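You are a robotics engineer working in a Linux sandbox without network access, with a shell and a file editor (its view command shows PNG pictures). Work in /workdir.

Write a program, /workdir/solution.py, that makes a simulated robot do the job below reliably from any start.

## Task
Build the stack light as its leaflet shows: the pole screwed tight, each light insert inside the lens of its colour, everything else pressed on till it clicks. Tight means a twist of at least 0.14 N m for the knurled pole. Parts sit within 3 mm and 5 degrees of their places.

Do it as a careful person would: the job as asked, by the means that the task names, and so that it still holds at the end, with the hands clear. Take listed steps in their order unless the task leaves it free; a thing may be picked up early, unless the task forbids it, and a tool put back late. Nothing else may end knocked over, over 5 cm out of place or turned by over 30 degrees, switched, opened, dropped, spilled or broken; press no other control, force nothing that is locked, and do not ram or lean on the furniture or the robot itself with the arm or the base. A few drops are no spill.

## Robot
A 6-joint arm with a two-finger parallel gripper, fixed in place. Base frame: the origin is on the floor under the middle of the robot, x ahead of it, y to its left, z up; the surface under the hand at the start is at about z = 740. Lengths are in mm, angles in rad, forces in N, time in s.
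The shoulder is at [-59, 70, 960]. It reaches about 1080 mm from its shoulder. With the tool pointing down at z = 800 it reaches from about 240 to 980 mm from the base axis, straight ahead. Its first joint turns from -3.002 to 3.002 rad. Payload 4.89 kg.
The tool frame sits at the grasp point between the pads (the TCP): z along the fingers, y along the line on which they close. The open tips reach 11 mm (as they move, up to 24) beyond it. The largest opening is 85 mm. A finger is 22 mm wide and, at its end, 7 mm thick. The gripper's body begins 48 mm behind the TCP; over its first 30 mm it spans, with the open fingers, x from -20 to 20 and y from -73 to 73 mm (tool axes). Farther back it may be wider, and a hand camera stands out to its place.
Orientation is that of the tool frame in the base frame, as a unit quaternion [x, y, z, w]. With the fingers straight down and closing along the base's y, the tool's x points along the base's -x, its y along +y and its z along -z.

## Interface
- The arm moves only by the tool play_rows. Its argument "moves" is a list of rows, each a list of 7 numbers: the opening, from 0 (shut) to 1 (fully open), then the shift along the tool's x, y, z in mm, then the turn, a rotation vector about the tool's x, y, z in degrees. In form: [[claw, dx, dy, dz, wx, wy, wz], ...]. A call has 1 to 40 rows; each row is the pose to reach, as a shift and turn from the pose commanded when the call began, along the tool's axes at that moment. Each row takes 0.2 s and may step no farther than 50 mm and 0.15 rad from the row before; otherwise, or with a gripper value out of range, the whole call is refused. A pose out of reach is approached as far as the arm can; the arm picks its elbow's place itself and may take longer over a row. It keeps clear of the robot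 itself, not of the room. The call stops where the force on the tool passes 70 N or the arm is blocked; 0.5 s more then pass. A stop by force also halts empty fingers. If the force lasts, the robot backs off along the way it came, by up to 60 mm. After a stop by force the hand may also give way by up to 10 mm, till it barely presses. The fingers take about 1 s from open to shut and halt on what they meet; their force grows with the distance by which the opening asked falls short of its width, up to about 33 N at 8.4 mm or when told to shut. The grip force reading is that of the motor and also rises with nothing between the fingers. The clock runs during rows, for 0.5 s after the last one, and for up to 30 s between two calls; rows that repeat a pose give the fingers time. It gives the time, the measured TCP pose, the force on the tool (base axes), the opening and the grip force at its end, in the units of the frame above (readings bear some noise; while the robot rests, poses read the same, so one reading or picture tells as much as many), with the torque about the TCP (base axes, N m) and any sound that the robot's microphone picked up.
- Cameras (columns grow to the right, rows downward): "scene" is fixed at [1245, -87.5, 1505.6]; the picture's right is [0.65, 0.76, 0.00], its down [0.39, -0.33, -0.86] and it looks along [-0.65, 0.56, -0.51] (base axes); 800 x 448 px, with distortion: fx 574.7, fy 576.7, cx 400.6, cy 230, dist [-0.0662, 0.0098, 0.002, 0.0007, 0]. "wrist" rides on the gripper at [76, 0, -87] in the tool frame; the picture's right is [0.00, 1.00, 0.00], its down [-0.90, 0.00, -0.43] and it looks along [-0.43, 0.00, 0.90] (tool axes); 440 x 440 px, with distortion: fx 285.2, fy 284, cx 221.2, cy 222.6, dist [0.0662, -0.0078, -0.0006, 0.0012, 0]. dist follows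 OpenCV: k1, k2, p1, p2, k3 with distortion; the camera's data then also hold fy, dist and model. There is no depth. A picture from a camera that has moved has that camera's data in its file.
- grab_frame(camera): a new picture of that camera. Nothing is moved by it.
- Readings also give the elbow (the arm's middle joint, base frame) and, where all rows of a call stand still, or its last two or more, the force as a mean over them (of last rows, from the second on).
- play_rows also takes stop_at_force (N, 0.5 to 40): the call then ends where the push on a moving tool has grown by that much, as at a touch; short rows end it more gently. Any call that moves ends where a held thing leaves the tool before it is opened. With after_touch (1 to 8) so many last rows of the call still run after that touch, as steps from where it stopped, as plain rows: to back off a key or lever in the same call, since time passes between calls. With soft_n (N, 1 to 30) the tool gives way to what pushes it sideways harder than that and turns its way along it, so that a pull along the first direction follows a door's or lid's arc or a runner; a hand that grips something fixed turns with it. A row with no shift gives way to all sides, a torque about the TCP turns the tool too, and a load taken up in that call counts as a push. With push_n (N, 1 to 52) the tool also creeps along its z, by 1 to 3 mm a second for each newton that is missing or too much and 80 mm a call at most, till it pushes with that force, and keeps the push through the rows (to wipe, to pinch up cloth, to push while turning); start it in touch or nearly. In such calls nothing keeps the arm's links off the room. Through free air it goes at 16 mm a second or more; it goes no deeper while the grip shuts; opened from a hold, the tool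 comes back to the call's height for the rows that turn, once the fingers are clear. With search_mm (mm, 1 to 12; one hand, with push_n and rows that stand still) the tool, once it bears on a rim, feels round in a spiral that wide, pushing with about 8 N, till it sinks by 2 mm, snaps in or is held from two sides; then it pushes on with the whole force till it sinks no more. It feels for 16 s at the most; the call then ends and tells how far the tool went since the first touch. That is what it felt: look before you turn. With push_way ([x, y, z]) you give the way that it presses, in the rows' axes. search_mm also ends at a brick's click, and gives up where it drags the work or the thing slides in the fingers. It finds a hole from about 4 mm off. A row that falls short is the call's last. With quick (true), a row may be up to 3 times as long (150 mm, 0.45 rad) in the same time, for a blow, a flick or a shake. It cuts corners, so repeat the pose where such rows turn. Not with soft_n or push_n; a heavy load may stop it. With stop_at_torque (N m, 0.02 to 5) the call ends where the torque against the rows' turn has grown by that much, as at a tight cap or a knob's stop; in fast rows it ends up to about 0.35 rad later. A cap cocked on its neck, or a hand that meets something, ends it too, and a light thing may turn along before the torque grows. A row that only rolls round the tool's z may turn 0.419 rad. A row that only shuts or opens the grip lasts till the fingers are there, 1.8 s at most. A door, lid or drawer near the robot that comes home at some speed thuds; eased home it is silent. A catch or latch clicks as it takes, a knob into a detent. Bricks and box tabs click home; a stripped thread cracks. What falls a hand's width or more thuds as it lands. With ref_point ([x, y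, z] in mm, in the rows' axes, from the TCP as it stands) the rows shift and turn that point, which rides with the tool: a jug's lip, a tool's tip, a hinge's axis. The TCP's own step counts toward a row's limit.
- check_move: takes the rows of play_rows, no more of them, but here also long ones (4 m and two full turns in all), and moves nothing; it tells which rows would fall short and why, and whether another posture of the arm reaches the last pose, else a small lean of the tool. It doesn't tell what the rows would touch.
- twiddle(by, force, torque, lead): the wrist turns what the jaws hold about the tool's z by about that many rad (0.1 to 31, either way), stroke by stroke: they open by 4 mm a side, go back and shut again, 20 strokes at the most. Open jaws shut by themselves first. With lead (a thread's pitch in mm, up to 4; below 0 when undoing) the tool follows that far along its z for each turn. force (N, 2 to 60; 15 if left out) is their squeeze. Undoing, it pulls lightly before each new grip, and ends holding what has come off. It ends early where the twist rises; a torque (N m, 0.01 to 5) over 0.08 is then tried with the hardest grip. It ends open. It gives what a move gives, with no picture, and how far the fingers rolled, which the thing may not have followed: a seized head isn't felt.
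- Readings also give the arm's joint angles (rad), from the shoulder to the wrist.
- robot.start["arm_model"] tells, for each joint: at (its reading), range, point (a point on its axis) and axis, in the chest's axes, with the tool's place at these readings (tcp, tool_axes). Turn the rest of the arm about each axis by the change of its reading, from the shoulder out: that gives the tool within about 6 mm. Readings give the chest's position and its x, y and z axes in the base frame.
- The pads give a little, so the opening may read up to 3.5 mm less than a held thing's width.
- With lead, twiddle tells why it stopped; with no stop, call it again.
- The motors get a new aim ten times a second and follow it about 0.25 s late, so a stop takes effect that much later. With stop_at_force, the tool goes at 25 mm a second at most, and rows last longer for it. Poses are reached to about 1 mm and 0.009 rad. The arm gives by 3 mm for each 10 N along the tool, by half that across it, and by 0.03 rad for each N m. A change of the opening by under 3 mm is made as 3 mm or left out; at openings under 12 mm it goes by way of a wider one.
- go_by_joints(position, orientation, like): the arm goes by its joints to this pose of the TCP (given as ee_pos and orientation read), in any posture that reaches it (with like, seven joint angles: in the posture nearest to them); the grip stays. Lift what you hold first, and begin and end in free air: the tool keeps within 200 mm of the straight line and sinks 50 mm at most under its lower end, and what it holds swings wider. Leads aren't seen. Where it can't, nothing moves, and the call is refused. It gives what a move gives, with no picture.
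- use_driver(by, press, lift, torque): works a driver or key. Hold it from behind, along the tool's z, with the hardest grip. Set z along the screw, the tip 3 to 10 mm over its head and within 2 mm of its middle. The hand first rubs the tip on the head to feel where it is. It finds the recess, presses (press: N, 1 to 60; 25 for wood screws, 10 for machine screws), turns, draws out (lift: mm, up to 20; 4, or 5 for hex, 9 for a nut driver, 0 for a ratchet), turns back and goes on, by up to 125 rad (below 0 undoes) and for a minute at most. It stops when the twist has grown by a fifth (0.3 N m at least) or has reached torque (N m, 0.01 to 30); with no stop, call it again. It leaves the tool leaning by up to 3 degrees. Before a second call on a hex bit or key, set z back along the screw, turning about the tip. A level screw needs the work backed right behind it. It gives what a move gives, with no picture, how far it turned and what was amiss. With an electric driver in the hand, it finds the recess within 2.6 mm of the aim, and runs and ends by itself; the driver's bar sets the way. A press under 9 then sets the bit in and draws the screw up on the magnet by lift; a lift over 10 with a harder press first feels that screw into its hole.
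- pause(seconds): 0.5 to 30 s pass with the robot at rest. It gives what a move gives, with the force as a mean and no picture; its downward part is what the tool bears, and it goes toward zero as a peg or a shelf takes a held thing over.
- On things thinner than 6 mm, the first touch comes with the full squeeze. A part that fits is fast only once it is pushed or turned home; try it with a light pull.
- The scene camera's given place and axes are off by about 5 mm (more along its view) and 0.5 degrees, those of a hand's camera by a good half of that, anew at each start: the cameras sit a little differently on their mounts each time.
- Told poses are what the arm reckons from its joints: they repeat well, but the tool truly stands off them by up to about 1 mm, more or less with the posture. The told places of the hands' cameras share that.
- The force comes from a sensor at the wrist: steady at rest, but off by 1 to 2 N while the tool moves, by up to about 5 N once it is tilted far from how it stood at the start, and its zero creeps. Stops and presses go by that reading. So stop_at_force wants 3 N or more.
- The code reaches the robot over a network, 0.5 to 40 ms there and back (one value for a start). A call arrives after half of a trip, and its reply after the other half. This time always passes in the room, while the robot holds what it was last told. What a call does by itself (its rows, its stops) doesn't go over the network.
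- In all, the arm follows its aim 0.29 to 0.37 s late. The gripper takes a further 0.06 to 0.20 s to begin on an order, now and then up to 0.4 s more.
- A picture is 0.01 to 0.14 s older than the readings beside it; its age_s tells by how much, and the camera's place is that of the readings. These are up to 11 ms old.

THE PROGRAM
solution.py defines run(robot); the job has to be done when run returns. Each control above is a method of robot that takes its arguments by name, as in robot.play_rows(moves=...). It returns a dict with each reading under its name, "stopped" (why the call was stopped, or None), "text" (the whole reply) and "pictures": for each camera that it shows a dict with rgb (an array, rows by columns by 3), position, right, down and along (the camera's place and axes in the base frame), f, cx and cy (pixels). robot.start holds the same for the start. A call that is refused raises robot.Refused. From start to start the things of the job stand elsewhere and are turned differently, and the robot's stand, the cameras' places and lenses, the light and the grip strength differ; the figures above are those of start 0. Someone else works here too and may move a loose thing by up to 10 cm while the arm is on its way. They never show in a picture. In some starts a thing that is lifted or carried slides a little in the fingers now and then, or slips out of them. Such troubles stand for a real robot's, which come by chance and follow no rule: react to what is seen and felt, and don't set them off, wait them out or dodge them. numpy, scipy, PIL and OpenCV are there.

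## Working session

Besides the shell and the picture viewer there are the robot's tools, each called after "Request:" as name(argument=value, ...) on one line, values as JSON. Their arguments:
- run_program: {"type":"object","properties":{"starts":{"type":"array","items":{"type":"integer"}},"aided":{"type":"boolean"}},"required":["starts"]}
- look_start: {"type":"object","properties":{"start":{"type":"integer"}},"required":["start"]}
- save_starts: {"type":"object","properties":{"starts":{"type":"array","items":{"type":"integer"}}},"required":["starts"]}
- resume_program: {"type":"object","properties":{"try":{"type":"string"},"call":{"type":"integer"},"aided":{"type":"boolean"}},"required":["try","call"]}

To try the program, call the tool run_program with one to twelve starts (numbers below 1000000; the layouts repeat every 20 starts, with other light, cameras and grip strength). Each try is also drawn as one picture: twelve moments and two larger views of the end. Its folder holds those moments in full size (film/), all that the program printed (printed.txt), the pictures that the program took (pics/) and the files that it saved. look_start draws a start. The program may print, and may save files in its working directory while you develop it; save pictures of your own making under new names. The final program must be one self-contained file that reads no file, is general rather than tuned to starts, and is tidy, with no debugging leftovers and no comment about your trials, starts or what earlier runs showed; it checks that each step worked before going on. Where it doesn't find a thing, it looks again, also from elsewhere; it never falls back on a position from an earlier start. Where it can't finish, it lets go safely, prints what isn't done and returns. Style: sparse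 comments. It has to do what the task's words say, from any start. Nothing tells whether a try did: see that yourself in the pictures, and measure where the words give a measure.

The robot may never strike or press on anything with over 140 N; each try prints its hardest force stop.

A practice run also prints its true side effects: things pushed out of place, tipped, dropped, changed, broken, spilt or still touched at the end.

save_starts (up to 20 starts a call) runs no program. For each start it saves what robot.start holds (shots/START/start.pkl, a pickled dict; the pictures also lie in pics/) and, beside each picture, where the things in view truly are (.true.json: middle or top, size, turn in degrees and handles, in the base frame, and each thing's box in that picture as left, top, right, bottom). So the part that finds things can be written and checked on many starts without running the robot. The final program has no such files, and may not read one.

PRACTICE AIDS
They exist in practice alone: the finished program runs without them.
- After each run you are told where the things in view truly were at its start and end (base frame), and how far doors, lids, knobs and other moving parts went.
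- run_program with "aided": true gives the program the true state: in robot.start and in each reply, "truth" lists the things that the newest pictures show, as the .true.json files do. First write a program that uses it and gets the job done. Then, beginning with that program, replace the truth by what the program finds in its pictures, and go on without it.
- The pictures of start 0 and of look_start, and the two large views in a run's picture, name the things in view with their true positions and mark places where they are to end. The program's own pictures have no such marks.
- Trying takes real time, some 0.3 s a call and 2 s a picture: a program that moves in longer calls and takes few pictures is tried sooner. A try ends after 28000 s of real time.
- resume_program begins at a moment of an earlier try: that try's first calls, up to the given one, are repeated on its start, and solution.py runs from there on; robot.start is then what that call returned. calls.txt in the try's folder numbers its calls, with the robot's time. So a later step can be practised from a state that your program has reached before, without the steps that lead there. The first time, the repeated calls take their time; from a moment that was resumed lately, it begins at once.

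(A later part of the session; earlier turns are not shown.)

```bash
cd /workdir && cat dev/src/00*.py dev/src/01*.py dev/src/02_*.py
```

```text
"""Builds the stack light: pole, terminal base, three inserts with their lenses, top cover.

Lengths are in mm and angles in rad, in the robot's base frame.
"""
import contextlib
import copy
import itertools
from dataclasses import dataclass, replace

import cv2
import numpy as np
from scipy import ndimage
from scipy.optimize import least_squares
from scipy.spatial.transform import Rotation

UP = np.array([0.0, 0.0, 1.0])


class GiveUp(Exception):
    """The job cannot go on."""


class Setback(Exception):
    """A step went wrong and has to be tried again."""


def unit(v):
    return v / np.linalg.norm(v, axis=-1, keepdims=True)


def turn(vector):
    return Rotation.from_rotvec(vector).as_matrix()


def level(heading):
    return np.array([np.cos(heading), np.sin(heading), 0.0])


def heading_of(v):
    return np.arctan2(v[1], v[0])


def angle_between(a, b):
    return np.arccos(np.clip(a @ b, -1, 1))


def outside(*excess):
    """The distance from a block, given how far a point lies beyond each pair of its faces."""
    return np.sqrt(sum(np.maximum(e, 0) ** 2 for e in excess)) + np.minimum(np.max(excess, 0), 0)


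def box(xs, ys, zs):
    return np.array(list(itertools.product(xs, ys, zs)), float)


def ring(height, radius, n=32):
    a = np.arange(n) * 2 * np.pi / n
    return np.c_[radius * np.cos(a), radius * np.sin(a), np.full(n, height)]


# ------------------------------------------------------------------ the parts

class Kind:
    """A turned part, as cones (material, height, radius, height, radius) from its lower end up."""

    def __init__(self, name, cones, band=None, sink=0, push=0, slope=0.0, colour=None, inner=False):
        self.name, self.cones, self.colour = name, cones, colour
        self.band = band        # the stretch of heights that the pads may grip
        self.sink = sink        # how far it goes down over, or into, what carries it
        self.push = push        # the force that sends it home
        self.slope = slope      # of its axis when it lies on its side
        self.inner = inner      # it sits inside the next part and carries nothing
        self.length = cones[-1][3]
        self.radius = max(max(c[2], c[4]) for c in cones)
        half = self.length / 2
        self.solids = [(m, np.vstack([ring(u0 - half, r0), ring(u1 - half, r1)]))
                       for m, u0, r0, u1, r1 in cones]
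        self.hull = np.vstack([points for _, points in self.solids])
        if band:
            middle = np.mean(band)
            self.width = 2 * next(c[2] for c in cones if c[1] <= middle <= c[3])


def lens(colour):
    return Kind(colour + " lens",
                [(colour, 0, 22.7, 37, 22.7), ("black", 37, 23, 42, 23), ("black", 42, 18, 52, 18)],
                band=(11, 32), sink=10, push=30, colour=colour)


def insert(colour):
    return Kind(colour + " light insert",
                [("steel", 0, 6.8, 10, 6.8), ("white", 10, 9, 12.5, 9), (colour, 12.5, 8.7, 28, 8.7),
                 (colour, 28, 8.7, 32, 5)],
                band=(12, 29), sink=8, push=20, colour=colour, inner=True)


POLE = Kind("knurled pole",
            [("knurl", 0, 16, 16, 16), ("steel", 16, 11, 55, 11), ("cap", 55, 11, 56, 10)],
            band=(23, 54), sink=12, slope=-0.124)
BASE = Kind("terminal base",
            [("black", 0, 17, 5, 23), ("black", 5, 23, 22, 23), ("stripe", 22, 23, 25, 23),
             ("black", 25, 23, 32, 23), ("black", 32, 18, 42, 18)],
            band=(6, 32), sink=12, push=30)
COVER = Kind("top cover", [("black", 0, 23, 14, 23), ("black", 14, 23, 17, 20)],
             band=(2.5, 14), sink=10, push=30)
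COLOURS = ("green", "orange", "red")
STEPS = [POLE, BASE, *(make(c) for c in COLOURS for make in (insert, lens)), COVER]

PLATE = np.array([49.6, 39.6, 5.0])
FOOT = Kind("foot", [("black", 5, 30, 10, 30), ("black", 10, 30, 20, 17), ("steel", 20, 5.5, 30.5, 5.5),
                     ("steel", 30.5, 5.5, 32, 4.5)])
FOOT.solids.insert(0, ("plate", box([-PLATE[0], PLATE[0]], [-PLATE[1], PLATE[1]], [PLATE[2] - 16])))
FOOT.hull = np.vstack([points for _, points in FOOT.solids])


@dataclass
class Part:
    kind: Kind
    centre: np.ndarray
    axes: np.ndarray
    rest: str = "up"            # up, down or side

    @property
    def axis(self):
        return self.axes[:, 2]

    def world(self, points):
        return points @ self.axes.T + self.centre

    def solids(self):
        return [self.world(points) for _, points in self.kind.solids]

    def distance(self, points):
        """From these points to the cylinder round the part."""
        offset = points - self.centre
        along = offset @ self.axis
        across = np.sqrt(np.maximum((offset ** 2).sum(-1) - along ** 2, 0))
        return outside(across - self.kind.radius, np.abs(along) - self.kind.length / 2)

    def moved(self, shift=(0, 0, 0), spin=(0, 0, 0)):
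        return Part(self.kind, self.centre + shift, turn(spin) @ self.axes, self.rest)


def resting(kind, xy, floor, rest="up", heading=0.0):
    """The part as it rests on a level surface; on its side, its top end points along heading."""
    tip = {"up": 0, "down": np.pi, "side": np.pi / 2 - kind.slope}[rest]
    axes = turn(UP * heading) @ turn([0, tip, 0])
    height = kind.length / 2 if rest != "side" else -(kind.hull @ axes[2]).min()
    return Part(kind, np.array([xy[0], xy[1], floor + height]), axes, rest)


# ------------------------------------------------------------------ pictures

HUES = {"red": -6, "orange": 55, "green": 156, "yellow": 82}
METALS = ("steel", "knurl", "cap", "plate", "white", "stripe")


def ramp(x, zero, one):
    return np.clip((x - zero) / (one - zero), 0, 1).astype(np.float32)


def fill(image, outline, value):
    cv2.fillConvexPoly(image, np.round(outline * 16).astype(np.int32), value, shift=4)


def sample(image, uv):
    uv = uv.astype(np.float32)
    return cv2.remap(image, uv[..., 0], uv[..., 1], cv2.INTER_LINEAR)


class View:
    """An undistorted picture with its camera and, for each pixel, what it seems to show."""

    def __init__(self, picture):
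        u, _, vt = np.linalg.svd(np.array([picture["right"], picture["down"], picture["along"]], float).T)
        self.position, self.axes = np.array(picture["position"], float), u @ vt
        self.focal = np.array([picture["f"], picture.get("fy", picture["f"])])
        self.middle = np.array([picture["cx"], picture["cy"]])
        self.size = np.array(picture["rgb"].shape[1::-1])
        k = np.array([[self.focal[0], 0, self.middle[0]], [0, self.focal[1], self.middle[1]], [0, 0, 1]])
        maps = cv2.initUndistortRectifyMap(k, np.array(picture.get("dist", [0] * 5), float), None, k,
                                           tuple(map(int, self.size)), cv2.CV_32FC1)
        rgb = np.asarray(picture["rgb"], np.float32)
        self.rgb = cv2.GaussianBlur(cv2.remap(rgb, *maps, cv2.INTER_CUBIC).clip(0, 255), (0, 0), 0.7)
        inside = cv2.remap(np.ones(rgb.shape[:2], np.float32), *maps, cv2.INTER_LINEAR) > 0.99
        self.open = ndimage.binary_erosion(inside, iterations=3).astype(np.float32)
        self.classify()

    def classify(self):
        log = np.log(self.rgb + 6)
        blue = log[..., 2] - log[..., 0]
        bench = (blue > 0.14) & (blue < 0.7) & (self.rgb.mean(2) > 45)
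        log -= np.median(log[bench], 0) if bench.sum() > 500 else np.log([110, 132, 147])
        light = log.mean(2)
        red, blue = log[..., 0] - log[..., 1], log[..., 2] - log[..., 1]
        strength = np.hypot(red - 0.16, blue + 0.1)
        hue = np.degrees(np.arctan2(-blue - 0.13, red - 0.2))
        grey = ramp(strength, 0.4, 0.25)
        warm = cv2.GaussianBlur(red - blue, (0, 0), 0.8)
        bluish = ramp(np.abs(warm - 0.01), 0.19, 0.11) * grey
        weight = bluish * ramp(light, -0.9, -0.6) * ramp(light, 0.6, 0.45) * self.open
        shade = light - cv2.blur(light * weight, (61, 61)) / (cv2.blur(weight, (61, 61)) + 0.02)
        table = bluish * ramp(shade, -1.1, -0.75) * ramp(shade, 0.5, 0.35)
        rough = np.abs(light - cv2.GaussianBlur(light, (0, 0), 3))
        rough = ramp(cv2.GaussianBlur(rough, (0, 0), 1.5), 0.03, 0.09)
        self.shows = {name: (1 - grey) * ramp(np.abs(hue - h), 22 if name == "green" else 17, 10)
                      for name, h in HUES.items()}
        self.shows["table"] = table
        self.shows["bare"] = np.maximum(table, cv2.dilate(self.shows["yellow"], np.ones((5, 5))))
        self.shows["black"] = grey * np.maximum((1 - table) * ramp(shade, 0.0, -0.3), ramp(shade, -0.5, -0.85))
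        self.shows["paper"] = grey * (1 - table) * ramp(shade, -0.45, -0.15)
        self.shows["metal"] = grey * np.maximum(1 - table, 0.45 * rough) * ramp(shade, -1.6, -0.9)
        self.light = light
        self.evidence = {}

    def project(self, points):
        p = (points - self.position) @ self.axes
        return p[..., :2] / np.maximum(p[..., 2:], 5) * self.focal + self.middle

    def on_level(self, uv, z):
        n = (np.asarray(uv, float) - self.middle) / self.focal
        ray = np.concatenate([n, np.ones_like(n[..., :1])], -1) @ self.axes.T
        return self.position + ray * (z - self.position[2]) / np.minimum(ray[..., 2:], -1e-3)

    def scale(self, point):
        """Pixels for each mm at this point."""
        return self.focal[0] / max((point - self.position) @ self.axes[:, 2], 5)

    def overlooks(self, point):
        """Whether it looks down on the point steeply enough to place it."""
        return unit(self.position - point)[2] > 0.35

    def sees(self, points):
        """The share of these points that is in the picture and not hidden by the hand."""
        points = np.atleast_2d(points)
        ahead = (points - self.position) @ self.axes[:, 2] > 30
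        return float((sample(self.open, self.project(points)[None])[0] * ahead).mean())

    def cover(self, solids, rim):
        """The pixels that these convex solids hide, with a rim round them."""
        mask = np.zeros(self.open.shape, np.uint8)
        for points in solids:
            if ((points - self.position) @ self.axes[:, 2]).max() > 20:
                fill(mask, cv2.convexHull(self.project(points).clip(-4000, 4000).astype(np.float32))[:, 0], 1)
        return cv2.dilate(mask, cv2.getStructuringElement(cv2.MORPH_ELLIPSE, (2 * rim + 1,) * 2)) > 0

    def shows_part(self, part):
        return self.sees(part.world(part.kind.hull[::5]))

    def bare_share(self, part):
        """The share of the part's place in the picture that shows bare bench."""
        place = self.cover(part.solids(), 0) * self.open
        return (place * self.shows["bare"]).sum() / max(place.sum(), 1)

    def without(self, solids, rim=2):
        """This view with what the solids hide left out."""
        view = copy.copy(self)
        view.open = self.open * ~self.cover(solids, rim)
        return view

    def outlines(self, part):
        """Material, corners in the part's frame and outline in the picture of each solid, far ones first."""
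        height = (self.position - part.centre) @ part.axis
        found = []
        for material, points in sorted(part.kind.solids, key=lambda s: -abs(s[1][:, 2].mean() - height)):
            uv = self.project(part.world(points)).clip(-4000, 4000)
            corners = cv2.convexHull(uv.astype(np.float32), returnPoints=False)[:, 0]
            found.append((material, points[corners], uv[corners]))
        return found


def paint(outlines, rim, zoom=1):
    """A small picture of the solids' numbers (0 is the background) and its corner in the view."""
    every = np.vstack([uv for _, _, uv in outlines])
    corner = np.floor(every.min(0)).astype(int) - rim
    size = np.minimum(np.ceil(every.max(0)).astype(int) + rim + 1 - corner, 700)
    labels = np.zeros(size[::-1] * zoom, np.uint8)
    for number, (_, _, uv) in enumerate(outlines, 1):
        fill(labels, (uv - corner) * zoom, number)
    return labels, corner


def crop(image, corner, shape):
    """A window of the image, with zeros beyond its border."""
    window = np.zeros(shape, np.float32)
    (x0, y0), (x1, y1) = np.maximum(corner, 0), np.minimum(corner + shape[::-1], image.shape[::-1])
    if x1 > x0 and y1 > y0:
        window[y0 - corner[1]:y1 - corner[1], x0 - corner[0]:x1 - corner[0]] = image[y0:y1, x0:x1]
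    return window


# ------------------------------------------------------------------ fitting shapes to edges

def model_edges(view, part):
    """Points (in the part's frame) on its visible borders, their normals in the picture and materials."""
    outlines = view.outlines(part)
    labels, corner = paint(outlines, 3, zoom=3)
    names = np.array([""] + [material for material, _, _ in outlines])
    points, normals, inner, outer = [], [], [], []
    for number, (material, corners, uv) in enumerate(outlines, 1):
        side = np.roll(uv, -1, 0) - uv
        length = np.linalg.norm(side, axis=1)
        at = np.arange(0.5, length.sum(), max(2.0, length.sum() / 110))
        k = np.searchsorted(np.cumsum(length), at)
        share = 1 - (np.cumsum(length)[k] - at) / length[k]
        p = corners[k] + share[:, None] * (np.roll(corners, -1, 0)[k] - corners[k])
        n = side[k][:, ::-1] * [1, -1] / length[k, None]
        spot = view.project(part.world(p))
        n *= np.sign(((spot - uv.mean(0)) * n).sum(1))[:, None]
        probe = np.round((spot[None] - corner + np.array([-0.6, 0.9])[:, None, None] * n) * 3).astype(int)
        probe = probe.clip(0, np.array(labels.shape[::-1]) - 1)
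        within, beyond = labels[probe[..., 1], probe[..., 0]]
        keep = (within == number) & (beyond < number) & (names[beyond] != material)
        points.append(p[keep])
        normals.append(n[keep])
        inner += [material] * keep.sum()
        outer += list(names[beyond[keep]])
    return np.vstack(points), np.vstack(normals), np.array(inner), np.array(outer)


def match_edges(view, part, reach):
    """Pairs the part's borders with the picture's edges up to reach pixels away."""
    points, normals, inner, outer = model_edges(view, part)
    uv = view.project(part.world(points))
    if len(points):
        keep = sample(view.open, uv[:, None] + normals[:, None] * np.array([-2, 0, 2])[:, None]).min(1) > 0.9
        points, normals, inner, outer, uv = (a[keep] for a in (points, normals, inner, outer, uv))
    if not len(points):
        return points, normals, uv, np.zeros(0)
    steps = np.arange(-reach - 2, reach + 2.1, 0.5)
    line = uv[:, None] + normals[:, None] * steps[:, None]
    along = (normals[:, ::-1] * [1, -1])[:, None]
    rgb = sum(sample(view.rgb, line + k * along) for k in (-1, 0, 1)) / 3
    change = np.zeros(line.shape[:2])
    change[:, 1:-1] = np.linalg.norm(rgb[:, 2:] - rgb[:, :-2], axis=2)
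    fitting = np.ones_like(change)
    for material in ("black", *COLOURS):
        for sides, sign in ((outer, -1), (inner, 1)):
            rows = sides == material
            if rows.any():
                shows = view.shows[material] if material != "black" else ramp(view.light, 0.0, -1.6)
                across = sign * 1.5 * normals[rows, None]
                drop = sample(shows, line[rows] - across) - sample(shows, line[rows] + across)
                fitting[rows] = 0.1 + 0.9 * ramp(drop, 0, 0.5 if material != "black" else 0.1)
    peak = (change >= np.roll(change, 1, 1)) & (change >= np.roll(change, -1, 1)) & (np.abs(steps) <= reach)
    merit = np.sqrt(change) * fitting * peak * np.exp(-0.5 * (steps / (0.8 * reach)) ** 2)
    best = (merit * (sample(view.open, line) > 0.9)).argmax(1).clip(1, len(steps) - 2)
    rows = np.arange(len(best))
    a, b, c = (change[rows, best + k] for k in (-1, 0, 1))
    offset = steps[best] + 0.25 * ((a - c) / np.minimum(a - 2 * b + c, -1e-6)).clip(-2, 2)
    weight = ramp(b, 3, 16) * fitting[rows, best] * (merit[rows, best] > 0)
    return points, normals, uv + normals * offset[:, None], weight


def edge_errors(view, part, match):
    points, normals, uv, weight = match
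    return ((view.project(part.world(points)) - uv) * normals).sum(1) * np.sqrt(weight)


def fit_edges(place, spread, reaches):
    """Finds the values for which place(values), a list of (view, part), agrees best with the edges."""
    spread = np.array(spread, float)
    values = np.zeros(len(spread))
    for reach in reaches:
        matches = [match_edges(view, part, reach) for view, part in place(values)]

        def errors(scaled):
            found = [edge_errors(view, part, match) for (view, part), match in zip(place(scaled * spread), matches)]
            found = np.concatenate(found) / (0.25 * reach)
            return np.r_[np.sign(found) * np.sqrt(np.log1p(found ** 2)), scaled]

        values = least_squares(errors, values / spread, max_nfev=8, x_scale="jac").x * spread
    return values


def edge_support(view, part):
    """How much of the part's visible outline lies on edges, and how many points were tried."""
    points, normals, uv, weight = match_edges(view, part, 2)
    miss = ((view.project(part.world(points)) - uv) * normals).sum(1)
    return float((weight * np.exp(-0.5 * (miss / 0.8) ** 2)).sum() / max(len(points), 1)), len(points)


def hollow(view, cover):
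    """Whether the cover shows the dark inner wall of its open side."""
    face = cover.centre + 4.5 * UP
    light = sample(view.light, view.project(face + np.array([ring(0, r) for r in range(12, 22)])))
    far = ring(0, 1) @ unit((face - view.position) * [1, 1, 0]) > 0.3
    return np.median(light[-2:]) - np.median(light[:-1, far].min(0)) > 0.45


def settle(part, views, reaches=(5, 3, 2)):
    """The resting part, shifted and turned on its surface to fit the views."""
    views = [view for view in views if view.shows_part(part) > 0.3]
    if not views:
        return part
    turns = part.rest == "side" or part.kind is FOOT

    def placed(v):
        return part.moved((v[0], v[1], 0), UP * (v[2] if turns else 0))

    part = placed(fit_edges(lambda v: [(view, placed(v)) for view in views], [5, 5, 0.3][:2 + turns], reaches))
    if part.kind is COVER and part.rest != "side":
        best = max(views, key=lambda view: view.shows_part(part) ** 4 * view.scale(part.centre))
        return resting(COVER, part.centre, part.centre[2] - COVER.length / 2, "down" if hollow(best, part) else "up")
    return part

cat: 'dev/src/00*.py': No such file or directory
```

```bash
cd /workdir && cat dev/src/02b_find.py dev/src/03_hand.py
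```

```text
# ------------------------------------------------------------------ finding things

LEAFLET = np.array([210.0, 158.0, 262.0])   # half its width, and the run and rise of its face
HALF_TURN = np.arange(28) * np.pi / 28


def evidence(view, kind):
    """For each material of this kind, and for the rim round it, how well each pixel agrees."""
    if kind.colour not in view.evidence:
        shows = view.shows
        tinted = sum(shows[name] for name in HUES)
        maps = {"black": 1.8 * shows["black"] - 0.8,
                "metal": 1.5 * shows["metal"] - 0.5 - 0.5 * tinted,
                "rim": shows["bare"] - 0.5 - 0.3 * shows["paper"]}
        if kind.colour:
            maps[kind.colour] = 2.0 * shows[kind.colour] - 0.5 - 0.5 * shows["table"] - 0.5 * shows["black"]
            maps["rim"] = maps["rim"] - 1.5 * shows[kind.colour]
        view.evidence[kind.colour] = maps
    return view.evidence[kind.colour]


def regions(view, part):
    """Small masks of the part's materials and of the rim round it, and their corner in the view."""
    rim = int(np.clip(round(4 * view.scale(part.centre)), 2, 12))
    outlines = view.outlines(part)
    labels, corner = paint(outlines, rim + 1)
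    channels = np.array([""] + ["metal" if m in METALS else m for m, _, _ in outlines])
    masks = {name: (channels == name)[labels].astype(np.float32) for name in set(channels[1:])}
    near, far = (cv2.dilate(sum(masks.values()), np.ones((2 * r + 1,) * 2)) for r in (1, rim))
    return {**masks, "rim": far - near}, corner


def best_shift(view, part):
    """The part, shifted on its surface to where the picture agrees best, and that agreement for each pixel."""
    masks, corner = regions(view, part)
    slack = min(int(0.55 * max(part.kind.length, 2 * part.kind.radius) * view.scale(part.centre)) + 2, 90)
    shape = tuple(np.add(masks["rim"].shape, 2 * slack))
    seen = crop(view.open, corner - slack, shape)
    total = sum(cv2.matchTemplate(crop(evidence(view, part.kind)[name], corner - slack, shape) * seen, mask, cv2.TM_CCORR)
                for name, mask in masks.items())
    total = cv2.GaussianBlur(total, (0, 0), 1.5 * view.scale(part.centre))
    shift = np.array(np.unravel_index(total.argmax(), total.shape)[::-1]) - slack
    area = sum(mask.sum() for name, mask in masks.items() if name != "rim")
    return total.max() / max(area, 1), replace(part, centre=view.on_level(view.project(part.centre) + shift, part.centre[2]))


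def judge(part, views):
    """The summed agreement (mm²), its mean, how many whole sights it rests on, and how bare the rim is."""
    total = area = sights = bare = rim = 0.0
    for view in views:
        if view.shows_part(part) > 0.3:
            masks, corner = regions(view, part)
            seen = crop(view.open, corner, masks["rim"].shape) / view.scale(part.centre) ** 2
            total += sum((crop(evidence(view, part.kind)[name], corner, seen.shape) * seen * mask).sum()
                         for name, mask in masks.items())
            around = masks.pop("rim") * seen
            bare, rim = bare + (crop(view.shows["bare"], corner, seen.shape) * around).sum(), rim + around.sum()
            area, sights = area + (sum(masks.values()) * seen).sum(), sights + view.shows_part(part)
    return total, total / max(area, 1), sights, bare / max(rim, 1)


def seeds(view, channel, floor, within):
    """The middles of the patches on the bench that show this material."""
    scale = view.scale(view.on_level(view.middle, floor))
    shows = view.shows[channel] * view.open
    if channel == "metal":
        others = sum(view.shows[name] for name in HUES) + ndimage.binary_opening(
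            view.shows["black"] > 0.5, iterations=max(2, int(9 * scale)))
        shows = shows * ~ndimage.binary_dilation(others > 0.5, iterations=max(2, int(6 * scale)))
    blurred = cv2.GaussianBlur(shows.astype(np.float32), (0, 0), max(1.5, (4 if channel in HUES else 8) * scale))
    peaks = (blurred == ndimage.maximum_filter(blurred, max(5, int(30 * scale)))) & (blurred > 0.3)
    size = (int(110 * scale) | 1,) * 2
    peaks &= cv2.blur(view.shows["table"] * view.open, size) > 0.15 * cv2.blur(view.open, size)
    labels, count = ndimage.label(peaks)
    found = [np.array(at[::-1]) for at in ndimage.center_of_mass(peaks, labels, range(1, count + 1))]
    found = [uv for uv in found if within(view.on_level(uv, floor + 15))]
    return sorted(found, key=lambda uv: -blurred[int(uv[1]), int(uv[0])])[:30]


def guesses(view, kinds, floor, within):
    """Rough poses in which these kinds would explain patches of the picture."""
    found = []
    for channel in (*COLOURS, "black", "metal"):
        wanted = [k for k in kinds if (k.colour or ("metal" if k is POLE else "black")) == channel]
        if channel == "metal" and len(kinds) == 1 and kinds[0].inner:
            wanted = kinds      # an insert that stands on its head hardly shows its colour
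        for uv in seeds(view, channel, floor, within) if wanted else ():
            for kind in wanted:
                rests = {"up": HALF_TURN[::2]} if kind is FOOT else {
                    "up": [0], "down": [0], "side": 2 * HALF_TURN[::1 if kind is POLE else 2]}
                for rest, headings in rests.items():
                    height = resting(kind, (0, 0), floor, rest).centre[2]
                    tried = [best_shift(view, resting(kind, view.on_level(uv, height), floor, rest, heading))
                             for heading in headings]
                    share, part = max(tried, key=lambda t: t[0])
                    if share > 0.3:
                        found.append(part)
                        if kind is POLE and rest == "side":
                            found.append(max((t for t in tried if t[1].axis @ part.axis < -0.5),
                                             key=lambda t: t[0])[1])
    return found


def overlap(a, b):
    core = [min(p.kind.radius, p.kind.length / 2) for p in (a, b)]
    return np.linalg.norm((a.centre - b.centre)[:2]) < 0.9 * sum(core)


def merit(part, views, expected=False):
    """A score for the part in this pose that is zero unless it really seems to be there."""
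    total, share, sights, bare = judge(part, views)
    edges = np.array([edge_support(view, part) for view in views if view.shows_part(part) > 0.3]).reshape(-1, 2)
    support = edges.prod(1).sum() / max(edges[:, 1].sum(), 1)
    if part.kind is POLE:       # it mirrors the bench: its edges are faint, and it is easily mistaken
        least = (0.05, 0.5, 0.7, 0.12, 0.7) if expected else (0.25, 0.65, 0.85, 0.15, 0.85)
        return total * (support + 0.4) * np.greater((share, share + support, sights, support, bare), least).all()
    least = 0.5, 0.68, 0.25 if share > 0.8 and (expected or part.kind.colour) else 0.42, 0.3
    odds = 0.8 if part.rest == "down" else 1.0
    return odds * total * (support + 0.15) * np.greater((share, sights, support, bare), least).all()


def detect(views, kinds, floor, within):
    """The best pose in these views of each of these kinds that they show."""
    rough = [part for view in views for part in guesses(view, kinds, floor, within)]
    tried, ranked = [], []
    for (total, share, _, _), part in sorted(((judge(part, views), part) for part in rough), key=lambda r: -r[0][0]):
        beaten = any(score > 1.2 * total and overlap(part, other) for score, other in ranked)
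        if share > 0.35 and not beaten and not any(p.kind is part.kind and p.axis @ part.axis > 0.9
                                                   and np.linalg.norm(p.centre - part.centre) < 6 for p in tried):
            tried.append(part)
            part = settle(part, views, (4, 3, 2))
            ranked.append((merit(part, views), part))
    found = {}
    for score, part in sorted(ranked, key=lambda r: -r[0]):
        if score and within(part.centre) and part.kind not in found \
                and not any(overlap(part, other) for other in found.values()):
            found[part.kind] = part
    return found


def leaflet_points(corner, across, up):
    """Points on the plane of a leaflet given as (x, y, heading, floor); across and up are in mm."""
    slant = np.hypot(LEAFLET[1], LEAFLET[2])
    x, y, heading, floor = (np.asarray(v)[..., None] for v in corner)
    back = np.maximum(up, 0) * LEAFLET[1] / slant + np.minimum(up, 0)
    return np.stack(np.broadcast_arrays(x + across * np.cos(heading) - back * np.sin(heading),
                                        y + across * np.sin(heading) + back * np.cos(heading),
                                        floor + np.maximum(up, 0) * LEAFLET[2] / slant), -1)


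def fit_leaflet(views, guess, spans):
    """Searches round the guess for the leaflet: paper inside its border and none outside."""
    x, up, half, rim = np.linspace(-195, 195, 14), np.linspace(10, 290, 8), LEAFLET[0], 6
    across = np.r_[x, x, x, *(np.full(8, side * (half + out)) for out in (-rim, rim) for side in (-1, 1))]
    ups = np.r_[np.full(14, rim), np.full(14, -rim), np.full(14, 295), np.tile(up, 4)]
    sign = np.r_[np.ones(14), -np.ones(14), np.full(14, 0.5), np.ones(16), -np.ones(16)]
    best, share = np.array(guess, float), 0.0
    for span in spans:
        a, b, c = (g.ravel() for g in np.meshgrid(*(np.linspace(-s, s, n) for s, n in zip(span, (21, 31, 13)))))
        spot = best[:2] + np.outer(a, level(best[2])[:2]) + np.outer(b, level(best[2] + np.pi / 2)[:2])
        points = leaflet_points((spot[:, 0], spot[:, 1], best[2] + c, best[3]), across, ups)
        score, weight = 0, 0
        for view in views:
            uv = view.project(points)
            sheet = (view.shows["paper"] * ramp(view.light, -0.25, 0.1) - 0.5) * view.open
            score = score + (sample(sheet, uv) * sign).sum(1)
            weight = weight + (sample(view.open, uv) * np.abs(sign)).sum(1)
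        k = score.argmax()
        best, share = np.r_[spot[k], best[2] + c[k], best[3]], 2 * score[k] / max(weight[k], 20)
    return best, share


# ------------------------------------------------------------------ the hand and the arm

DOWN = np.diag([-1.0, 1.0, -1.0])
FULL_OPENING = 85.0
PAD = np.array([11.0, 37.0])                # half its width, and its length
CAMERA = np.array([76.2, 0.0, -86.0])
CAMERA_AXES = np.array([[0, -0.9026, -0.4305], [1, 0, 0], [0, -0.4305, 0.9026]])
UPPER_ARM, FOREARM, SIDE_STEP, WRIST, HAND = 425.0, 392.1, 134.0, 100.0, 242.0
HEADINGS = np.arange(24) * np.pi / 12


@dataclass
class Pose:
    """A pose of the tool, or an array of them."""
    position: np.ndarray
    axes: np.ndarray

    def __getitem__(self, index):
        return Pose(self.position[index], self.axes[index])

    def shifted(self, shift):
        return Pose(self.position + shift, self.axes)

    def world(self, points):
        return points @ np.swapaxes(self.axes, -1, -2) + self.position[..., None, :]

    def carry(self, part):
        """A part that is given in the tool's frame, in the base frame."""
        return Part(part.kind, self.position + self.axes @ part.centre, self.axes @ part.axes, part.rest)

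    def hold(self, part):
        return Part(part.kind, (part.centre - self.position) @ self.axes, self.axes.T @ part.axes, part.rest)


def stacked(poses):
    return Pose(np.array([pose.position for pose in poses]), np.array([pose.axes for pose in poses]))


def tool_axes(heading, tilt=0.0):
    """Fingers down and the camera looking along heading; a positive tilt raises the camera's side."""
    return turn(np.multiply.outer(heading, UP)) @ DOWN @ turn([0, tilt, 0])


def tip_reach(opening):
    """How far the fingertips stand beyond the TCP; the fingers swing on 57.5 mm links."""
    return np.sqrt(57.5 ** 2 - (opening / 2 - 5.5) ** 2) - 33


def hand_solids(opening):
    """What the wrist camera sees of the hand, as convex solids in the tool frame."""
    y, z = opening / 2, tip_reach(opening)
    finger = [box([-11, 11], [y, y + 7], [z - 38, z]),
              np.vstack([box([-11, 11], [y + 7, y + 11], [z - 8]), box([-14, 14], [y + 3, y + 17], [z - 34, z - 46])]),
              np.vstack([box([-20, 20], [y - 1, y + 16], [z - 37, z - 50]), box([-20, 20], [4, 21], [-88, -74])]),
              np.vstack([box([-14, 14], [y + 10, y + 33], [z - 41, z - 60]), box([-14, 14], [45, 72], [-90, -66])])]
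    return finger + [points * [1, -1, 1] for points in finger] + [box([-16, 16], [-30, 30], [-90, -68])]


def hand_balls(opening, *held):
    """Balls (x, y, z, radius) in the tool frame that take in the hand and what it holds; the camera's come first."""
    y, z = opening / 2, tip_reach(opening)
    inner = np.linspace([y + 8, z - 44], [12, -80], 3)
    outer = np.linspace([y + 21, z - 51], [56, -78], 3)
    finger = np.array([(side * 6.5, y + 3.5, z - back, 5) for side in (-1, 1) for back in (4.5, 14, 24)]
                      + [(side * 6, y + 9, z - back, r) for side in (-1, 1) for back, r in ((20, 8), (36, 11))]
                      + [(side * 10, *at, 13) for side in (-1, 1) for at in inner] + [(0, *at, 19) for at in outer])
    body = [(77, 0, -97, 22), (77, 0, -114, 22), (50, 0, -120, 20), (-44, 0, -97, 22), (-44, 0, -110, 22),
            (0, -15, -70, 25), (0, 15, -70, 25), (0, 0, -108, 42), (0, 0, -135, 42), (0, 0, -165, 44), (0, 0, -195, 48)]
    load = []
    for part in held:
        ends = max(part.kind.length / 2 - 0.6 * part.kind.radius, 0)
        load += [(*(part.centre + u * part.axis), 1.17 * part.kind.radius) for u in np.linspace(-ends, ends, 3)]
    return np.array([*body, *finger, *(finger * [1, -1, 1, 1]), *load])


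class Linkage:
    """The arm's joints in the posture with the elbow up, which it keeps throughout."""

    LINK_RADII = np.array([65, 65, 56, 56, 56, 56] + [65] * 6 + [52] * 2 + [68] * 4)

    def __init__(self, start):
        model = start["arm_model"]
        self.root = np.add(start["chest position"], model["point"][0])
        self.limits = np.delete(np.array(model["range"], float), 2, 0) + [0.08, -0.08]
        self.limits[1, 0] = -0.17       # farther back, the elbow meets the robot's post
        self.limits[2, 0] = 0.35
        self.limits[4] = 0.42, np.pi - 0.42

    def solve(self, pose):
        """The joint angles for a pose, or nan where it is out of reach."""
        x, z = pose.axes[..., 0], pose.axes[..., 2]
        wrist = pose.position - HAND * z - self.root
        with np.errstate(invalid="ignore"):
            radial = np.sqrt(wrist[..., 0] ** 2 + wrist[..., 1] ** 2 - SIDE_STEP ** 2)
            swing = np.arctan2(wrist[..., 1], wrist[..., 0]) - np.arctan2(SIDE_STEP, radial)
            out = np.stack([np.cos(swing), np.sin(swing), 0 * swing], -1)
            pitch = np.arctan2(-z[..., 2], (z * out).sum(-1))
            r, h = radial - WRIST * np.sin(pitch), wrist[..., 2] - WRIST * np.cos(pitch)
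            elbow = np.arccos((r ** 2 + h ** 2 - UPPER_ARM ** 2 - FOREARM ** 2) / (2 * UPPER_ARM * FOREARM))
            lift = np.arctan2(r, h) - np.arctan2(FOREARM * np.sin(elbow), UPPER_ARM + FOREARM * np.cos(elbow))
            back = -np.sin(pitch)[..., None] * out - np.cos(pitch)[..., None] * UP
            joints = np.stack([swing, lift, elbow, lift + elbow + np.pi / 2 - pitch,
                               np.arccos((z * np.cross(UP, out)).sum(-1).clip(-1, 1)),
                               np.arctan2((x * np.cross(z, back)).sum(-1), (x * back).sum(-1))], -1)
            fine = ((joints > self.limits[:, 0]) & (joints < self.limits[:, 1])).all(-1) & (r > 180)
        return np.where(fine[..., None], joints, np.nan)

    def place(self, joints):
        """The tool's pose and the middles of the balls that take in the links, from the wrist inward."""
        swing, lift, elbow, pitch, yaw, roll = np.moveaxis(joints[..., None], -2, 0)
        out = np.concatenate([np.cos(swing), np.sin(swing), 0 * swing], -1)
        side = np.cross(UP, out)

        def leaning(angle):
            return np.sin(angle) * out + np.cos(angle) * UP

        pitch = lift + elbow + np.pi / 2 - pitch
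        upper, fore, step = UPPER_ARM * leaning(lift), FOREARM * leaning(lift + elbow), leaning(pitch)
        z = np.sin(yaw) * leaning(pitch + np.pi / 2) + np.cos(yaw) * side
        x = -np.cos(roll) * step - np.sin(roll) * np.cross(z, step)
        bend = self.root + upper + fore
        wrist = bend + SIDE_STEP * side + WRIST * step
        links = ([bend + d * side for d in (-10, 45, 100)] + [wrist - d * step for d in (125, 80, 40)]
                 + [bend - t * fore + 7 * side for t in (0.1, 0.22, 0.35, 0.5, 0.65, 0.8)]
                 + [wrist + d * z for d in (-25, 15)] + [bend - fore + 7 * side]
                 + [self.root + t * upper + 138 * side for t in (0.6, 0.8, 1)])
        return Pose(wrist + HAND * z, np.stack([x, np.cross(z, x), z], -1)), np.stack(links, -2)


class Arm:
    """The robot's readings, and moves of the tool given in the base frame."""

    def __init__(self, robot, after_call):
        self.robot, self.after_call = robot, after_call
        self.heard = ""
        self.read(robot.start)
        self.aim = self.pose
        self.claw = min(self.opening, FULL_OPENING)

    def read(self, reply):
        self.pose = Pose(np.array(reply["ee_pos"], float), Rotation.from_quat(reply["orientation"]).as_matrix())
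        self.joints = np.delete(np.array(reply["joint angles"], float), 2)
        self.force = np.array(reply.get("mean force", reply["ft_force"]), float)
        self.twist = reply["wrist_torque"][2]
        self.opening = reply["opening"]
        self.stopped = reply["stopped"] or next((key for key in reply if "leant on" in key), None)
        self.heard += str(reply.get("heard") or "")
        return reply

    def call(self, control, **options):
        try:
            reply = self.read(control(**options))
        except self.robot.Refused as refusal:
            raise Setback(f"a move was refused ({refusal})") from None
        self.after_call()
        return reply

    def rows(self, rows, **options):
        """Plays rows of shifts and turns in the tool's axes."""
        rows = [[self.claw / FULL_OPENING, *map(float, row)] for row in rows]
        return self.call(self.robot.play_rows, moves=rows, **options)

    def follow(self, poses, **options):
        """Goes through these poses, one a row; tells whether it got to the last."""
        turns = Rotation.from_matrix(self.aim.axes.T @ poses.axes).as_rotvec(degrees=True)
        self.rows(np.c_[(poses.position - self.aim.position) @ self.aim.axes, turns], **options)
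        miss = self.pose.position - poses.position[-1]
        if self.stopped or np.linalg.norm(miss) > 1.5:
            self.aim = self.pose
        else:
            twist = Rotation.from_matrix(self.pose.axes @ poses.axes[-1].T).as_rotvec()
            self.aim = Pose(poses.position[-1] + miss / 2, turn(twist / 2) @ poses.axes[-1])
        return not self.stopped and np.linalg.norm(miss) < 10

    def straight(self, goal, step=20.0, **options):
        shift = goal.position - self.aim.position
        twist = Rotation.from_matrix(goal.axes @ self.aim.axes.T).as_rotvec()
        count = int(np.clip(max(np.linalg.norm(shift) / step, np.linalg.norm(twist) / 0.08) + 1, 1, 39))
        share = np.r_[np.arange(1, count + 1) / count, 1][:, None]
        return self.follow(Pose(self.aim.position + share * shift, turn(share * twist) @ self.aim.axes), **options)

    def touch_down(self, goal, slow_from, past=4):
        """Goes down until it touches something, at most so far past the goal; an early touch is tried again."""
        self.straight(goal.shifted(slow_from * UP), step=4, stop_at_force=5)
        for force in (4, 5):
            self.straight(goal.shifted(-past * UP), step=1.5, stop_at_force=force)
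            if self.pose.position[2] - goal.position[2] < 3:
                break

    def clicked(self):
        """Whether a click was heard and nothing has come undone since."""
        return self.heard.rfind("snap") > self.heard.rfind("pop")

    def set_claw(self, opening):
        self.claw = min(opening, FULL_OPENING)
        self.rows([np.zeros(6)])

    def rest(self):
        self.call(self.robot.pause, seconds=0.5)

    def push(self, force, **options):
        """Pushes along the tool, then takes the push off; gives why the push ended."""
        self.rows([np.zeros(6)] * 8, push_n=force, **options)
        outcome = self.stopped or ""
        self.rows([np.zeros(6)] * 8, push_n=1)
        self.aim = self.pose
        return outcome


class Eye:
    """The wrist camera, with the error of its mount: a shift and a turn."""

    def __init__(self, arm):
        self.arm = arm
        self.mount = np.zeros(6)

    def shot(self):
        self.arm.rest()
        picture = self.arm.robot.grab_frame(camera="wrist")["pictures"]["wrist"]
        view = View(picture)
        view.tool = Pose(self.arm.pose.position, view.axes @ CAMERA_AXES.T)
        hand = [view.tool.world(solid) for solid in hand_solids(self.arm.opening)]
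        return self.placed(view, self.mount).without(hand, 3 if self.mount.any() else 12)

    @staticmethod
    def placed(view, mount):
        view = copy.copy(view)
        view.position = view.tool.world(CAMERA + mount[None, :3])[0]
        view.axes = view.tool.axes @ CAMERA_AXES @ turn(mount[3:])
        return view

    def calibrate(self, views, foot):
        """Fits the mount and the foot's place to views of the foot; its height stays unless they disagree."""
        def place(values):
            moved = foot.moved(values[6:9], UP * values[9])
            return [(self.placed(view, values[:6]), moved) for view in views]

        for height in (3.0, 1e-3):
            values = fit_edges(place, [3, 3, 4, 0.007, 0.007, 0.007, 5, 5, height, 0.1], (9, 6, 4, 2, 2))
            if abs(values[8]) > 3:
                break
        self.mount = values[:6]
        return place(values)[0][1]
```

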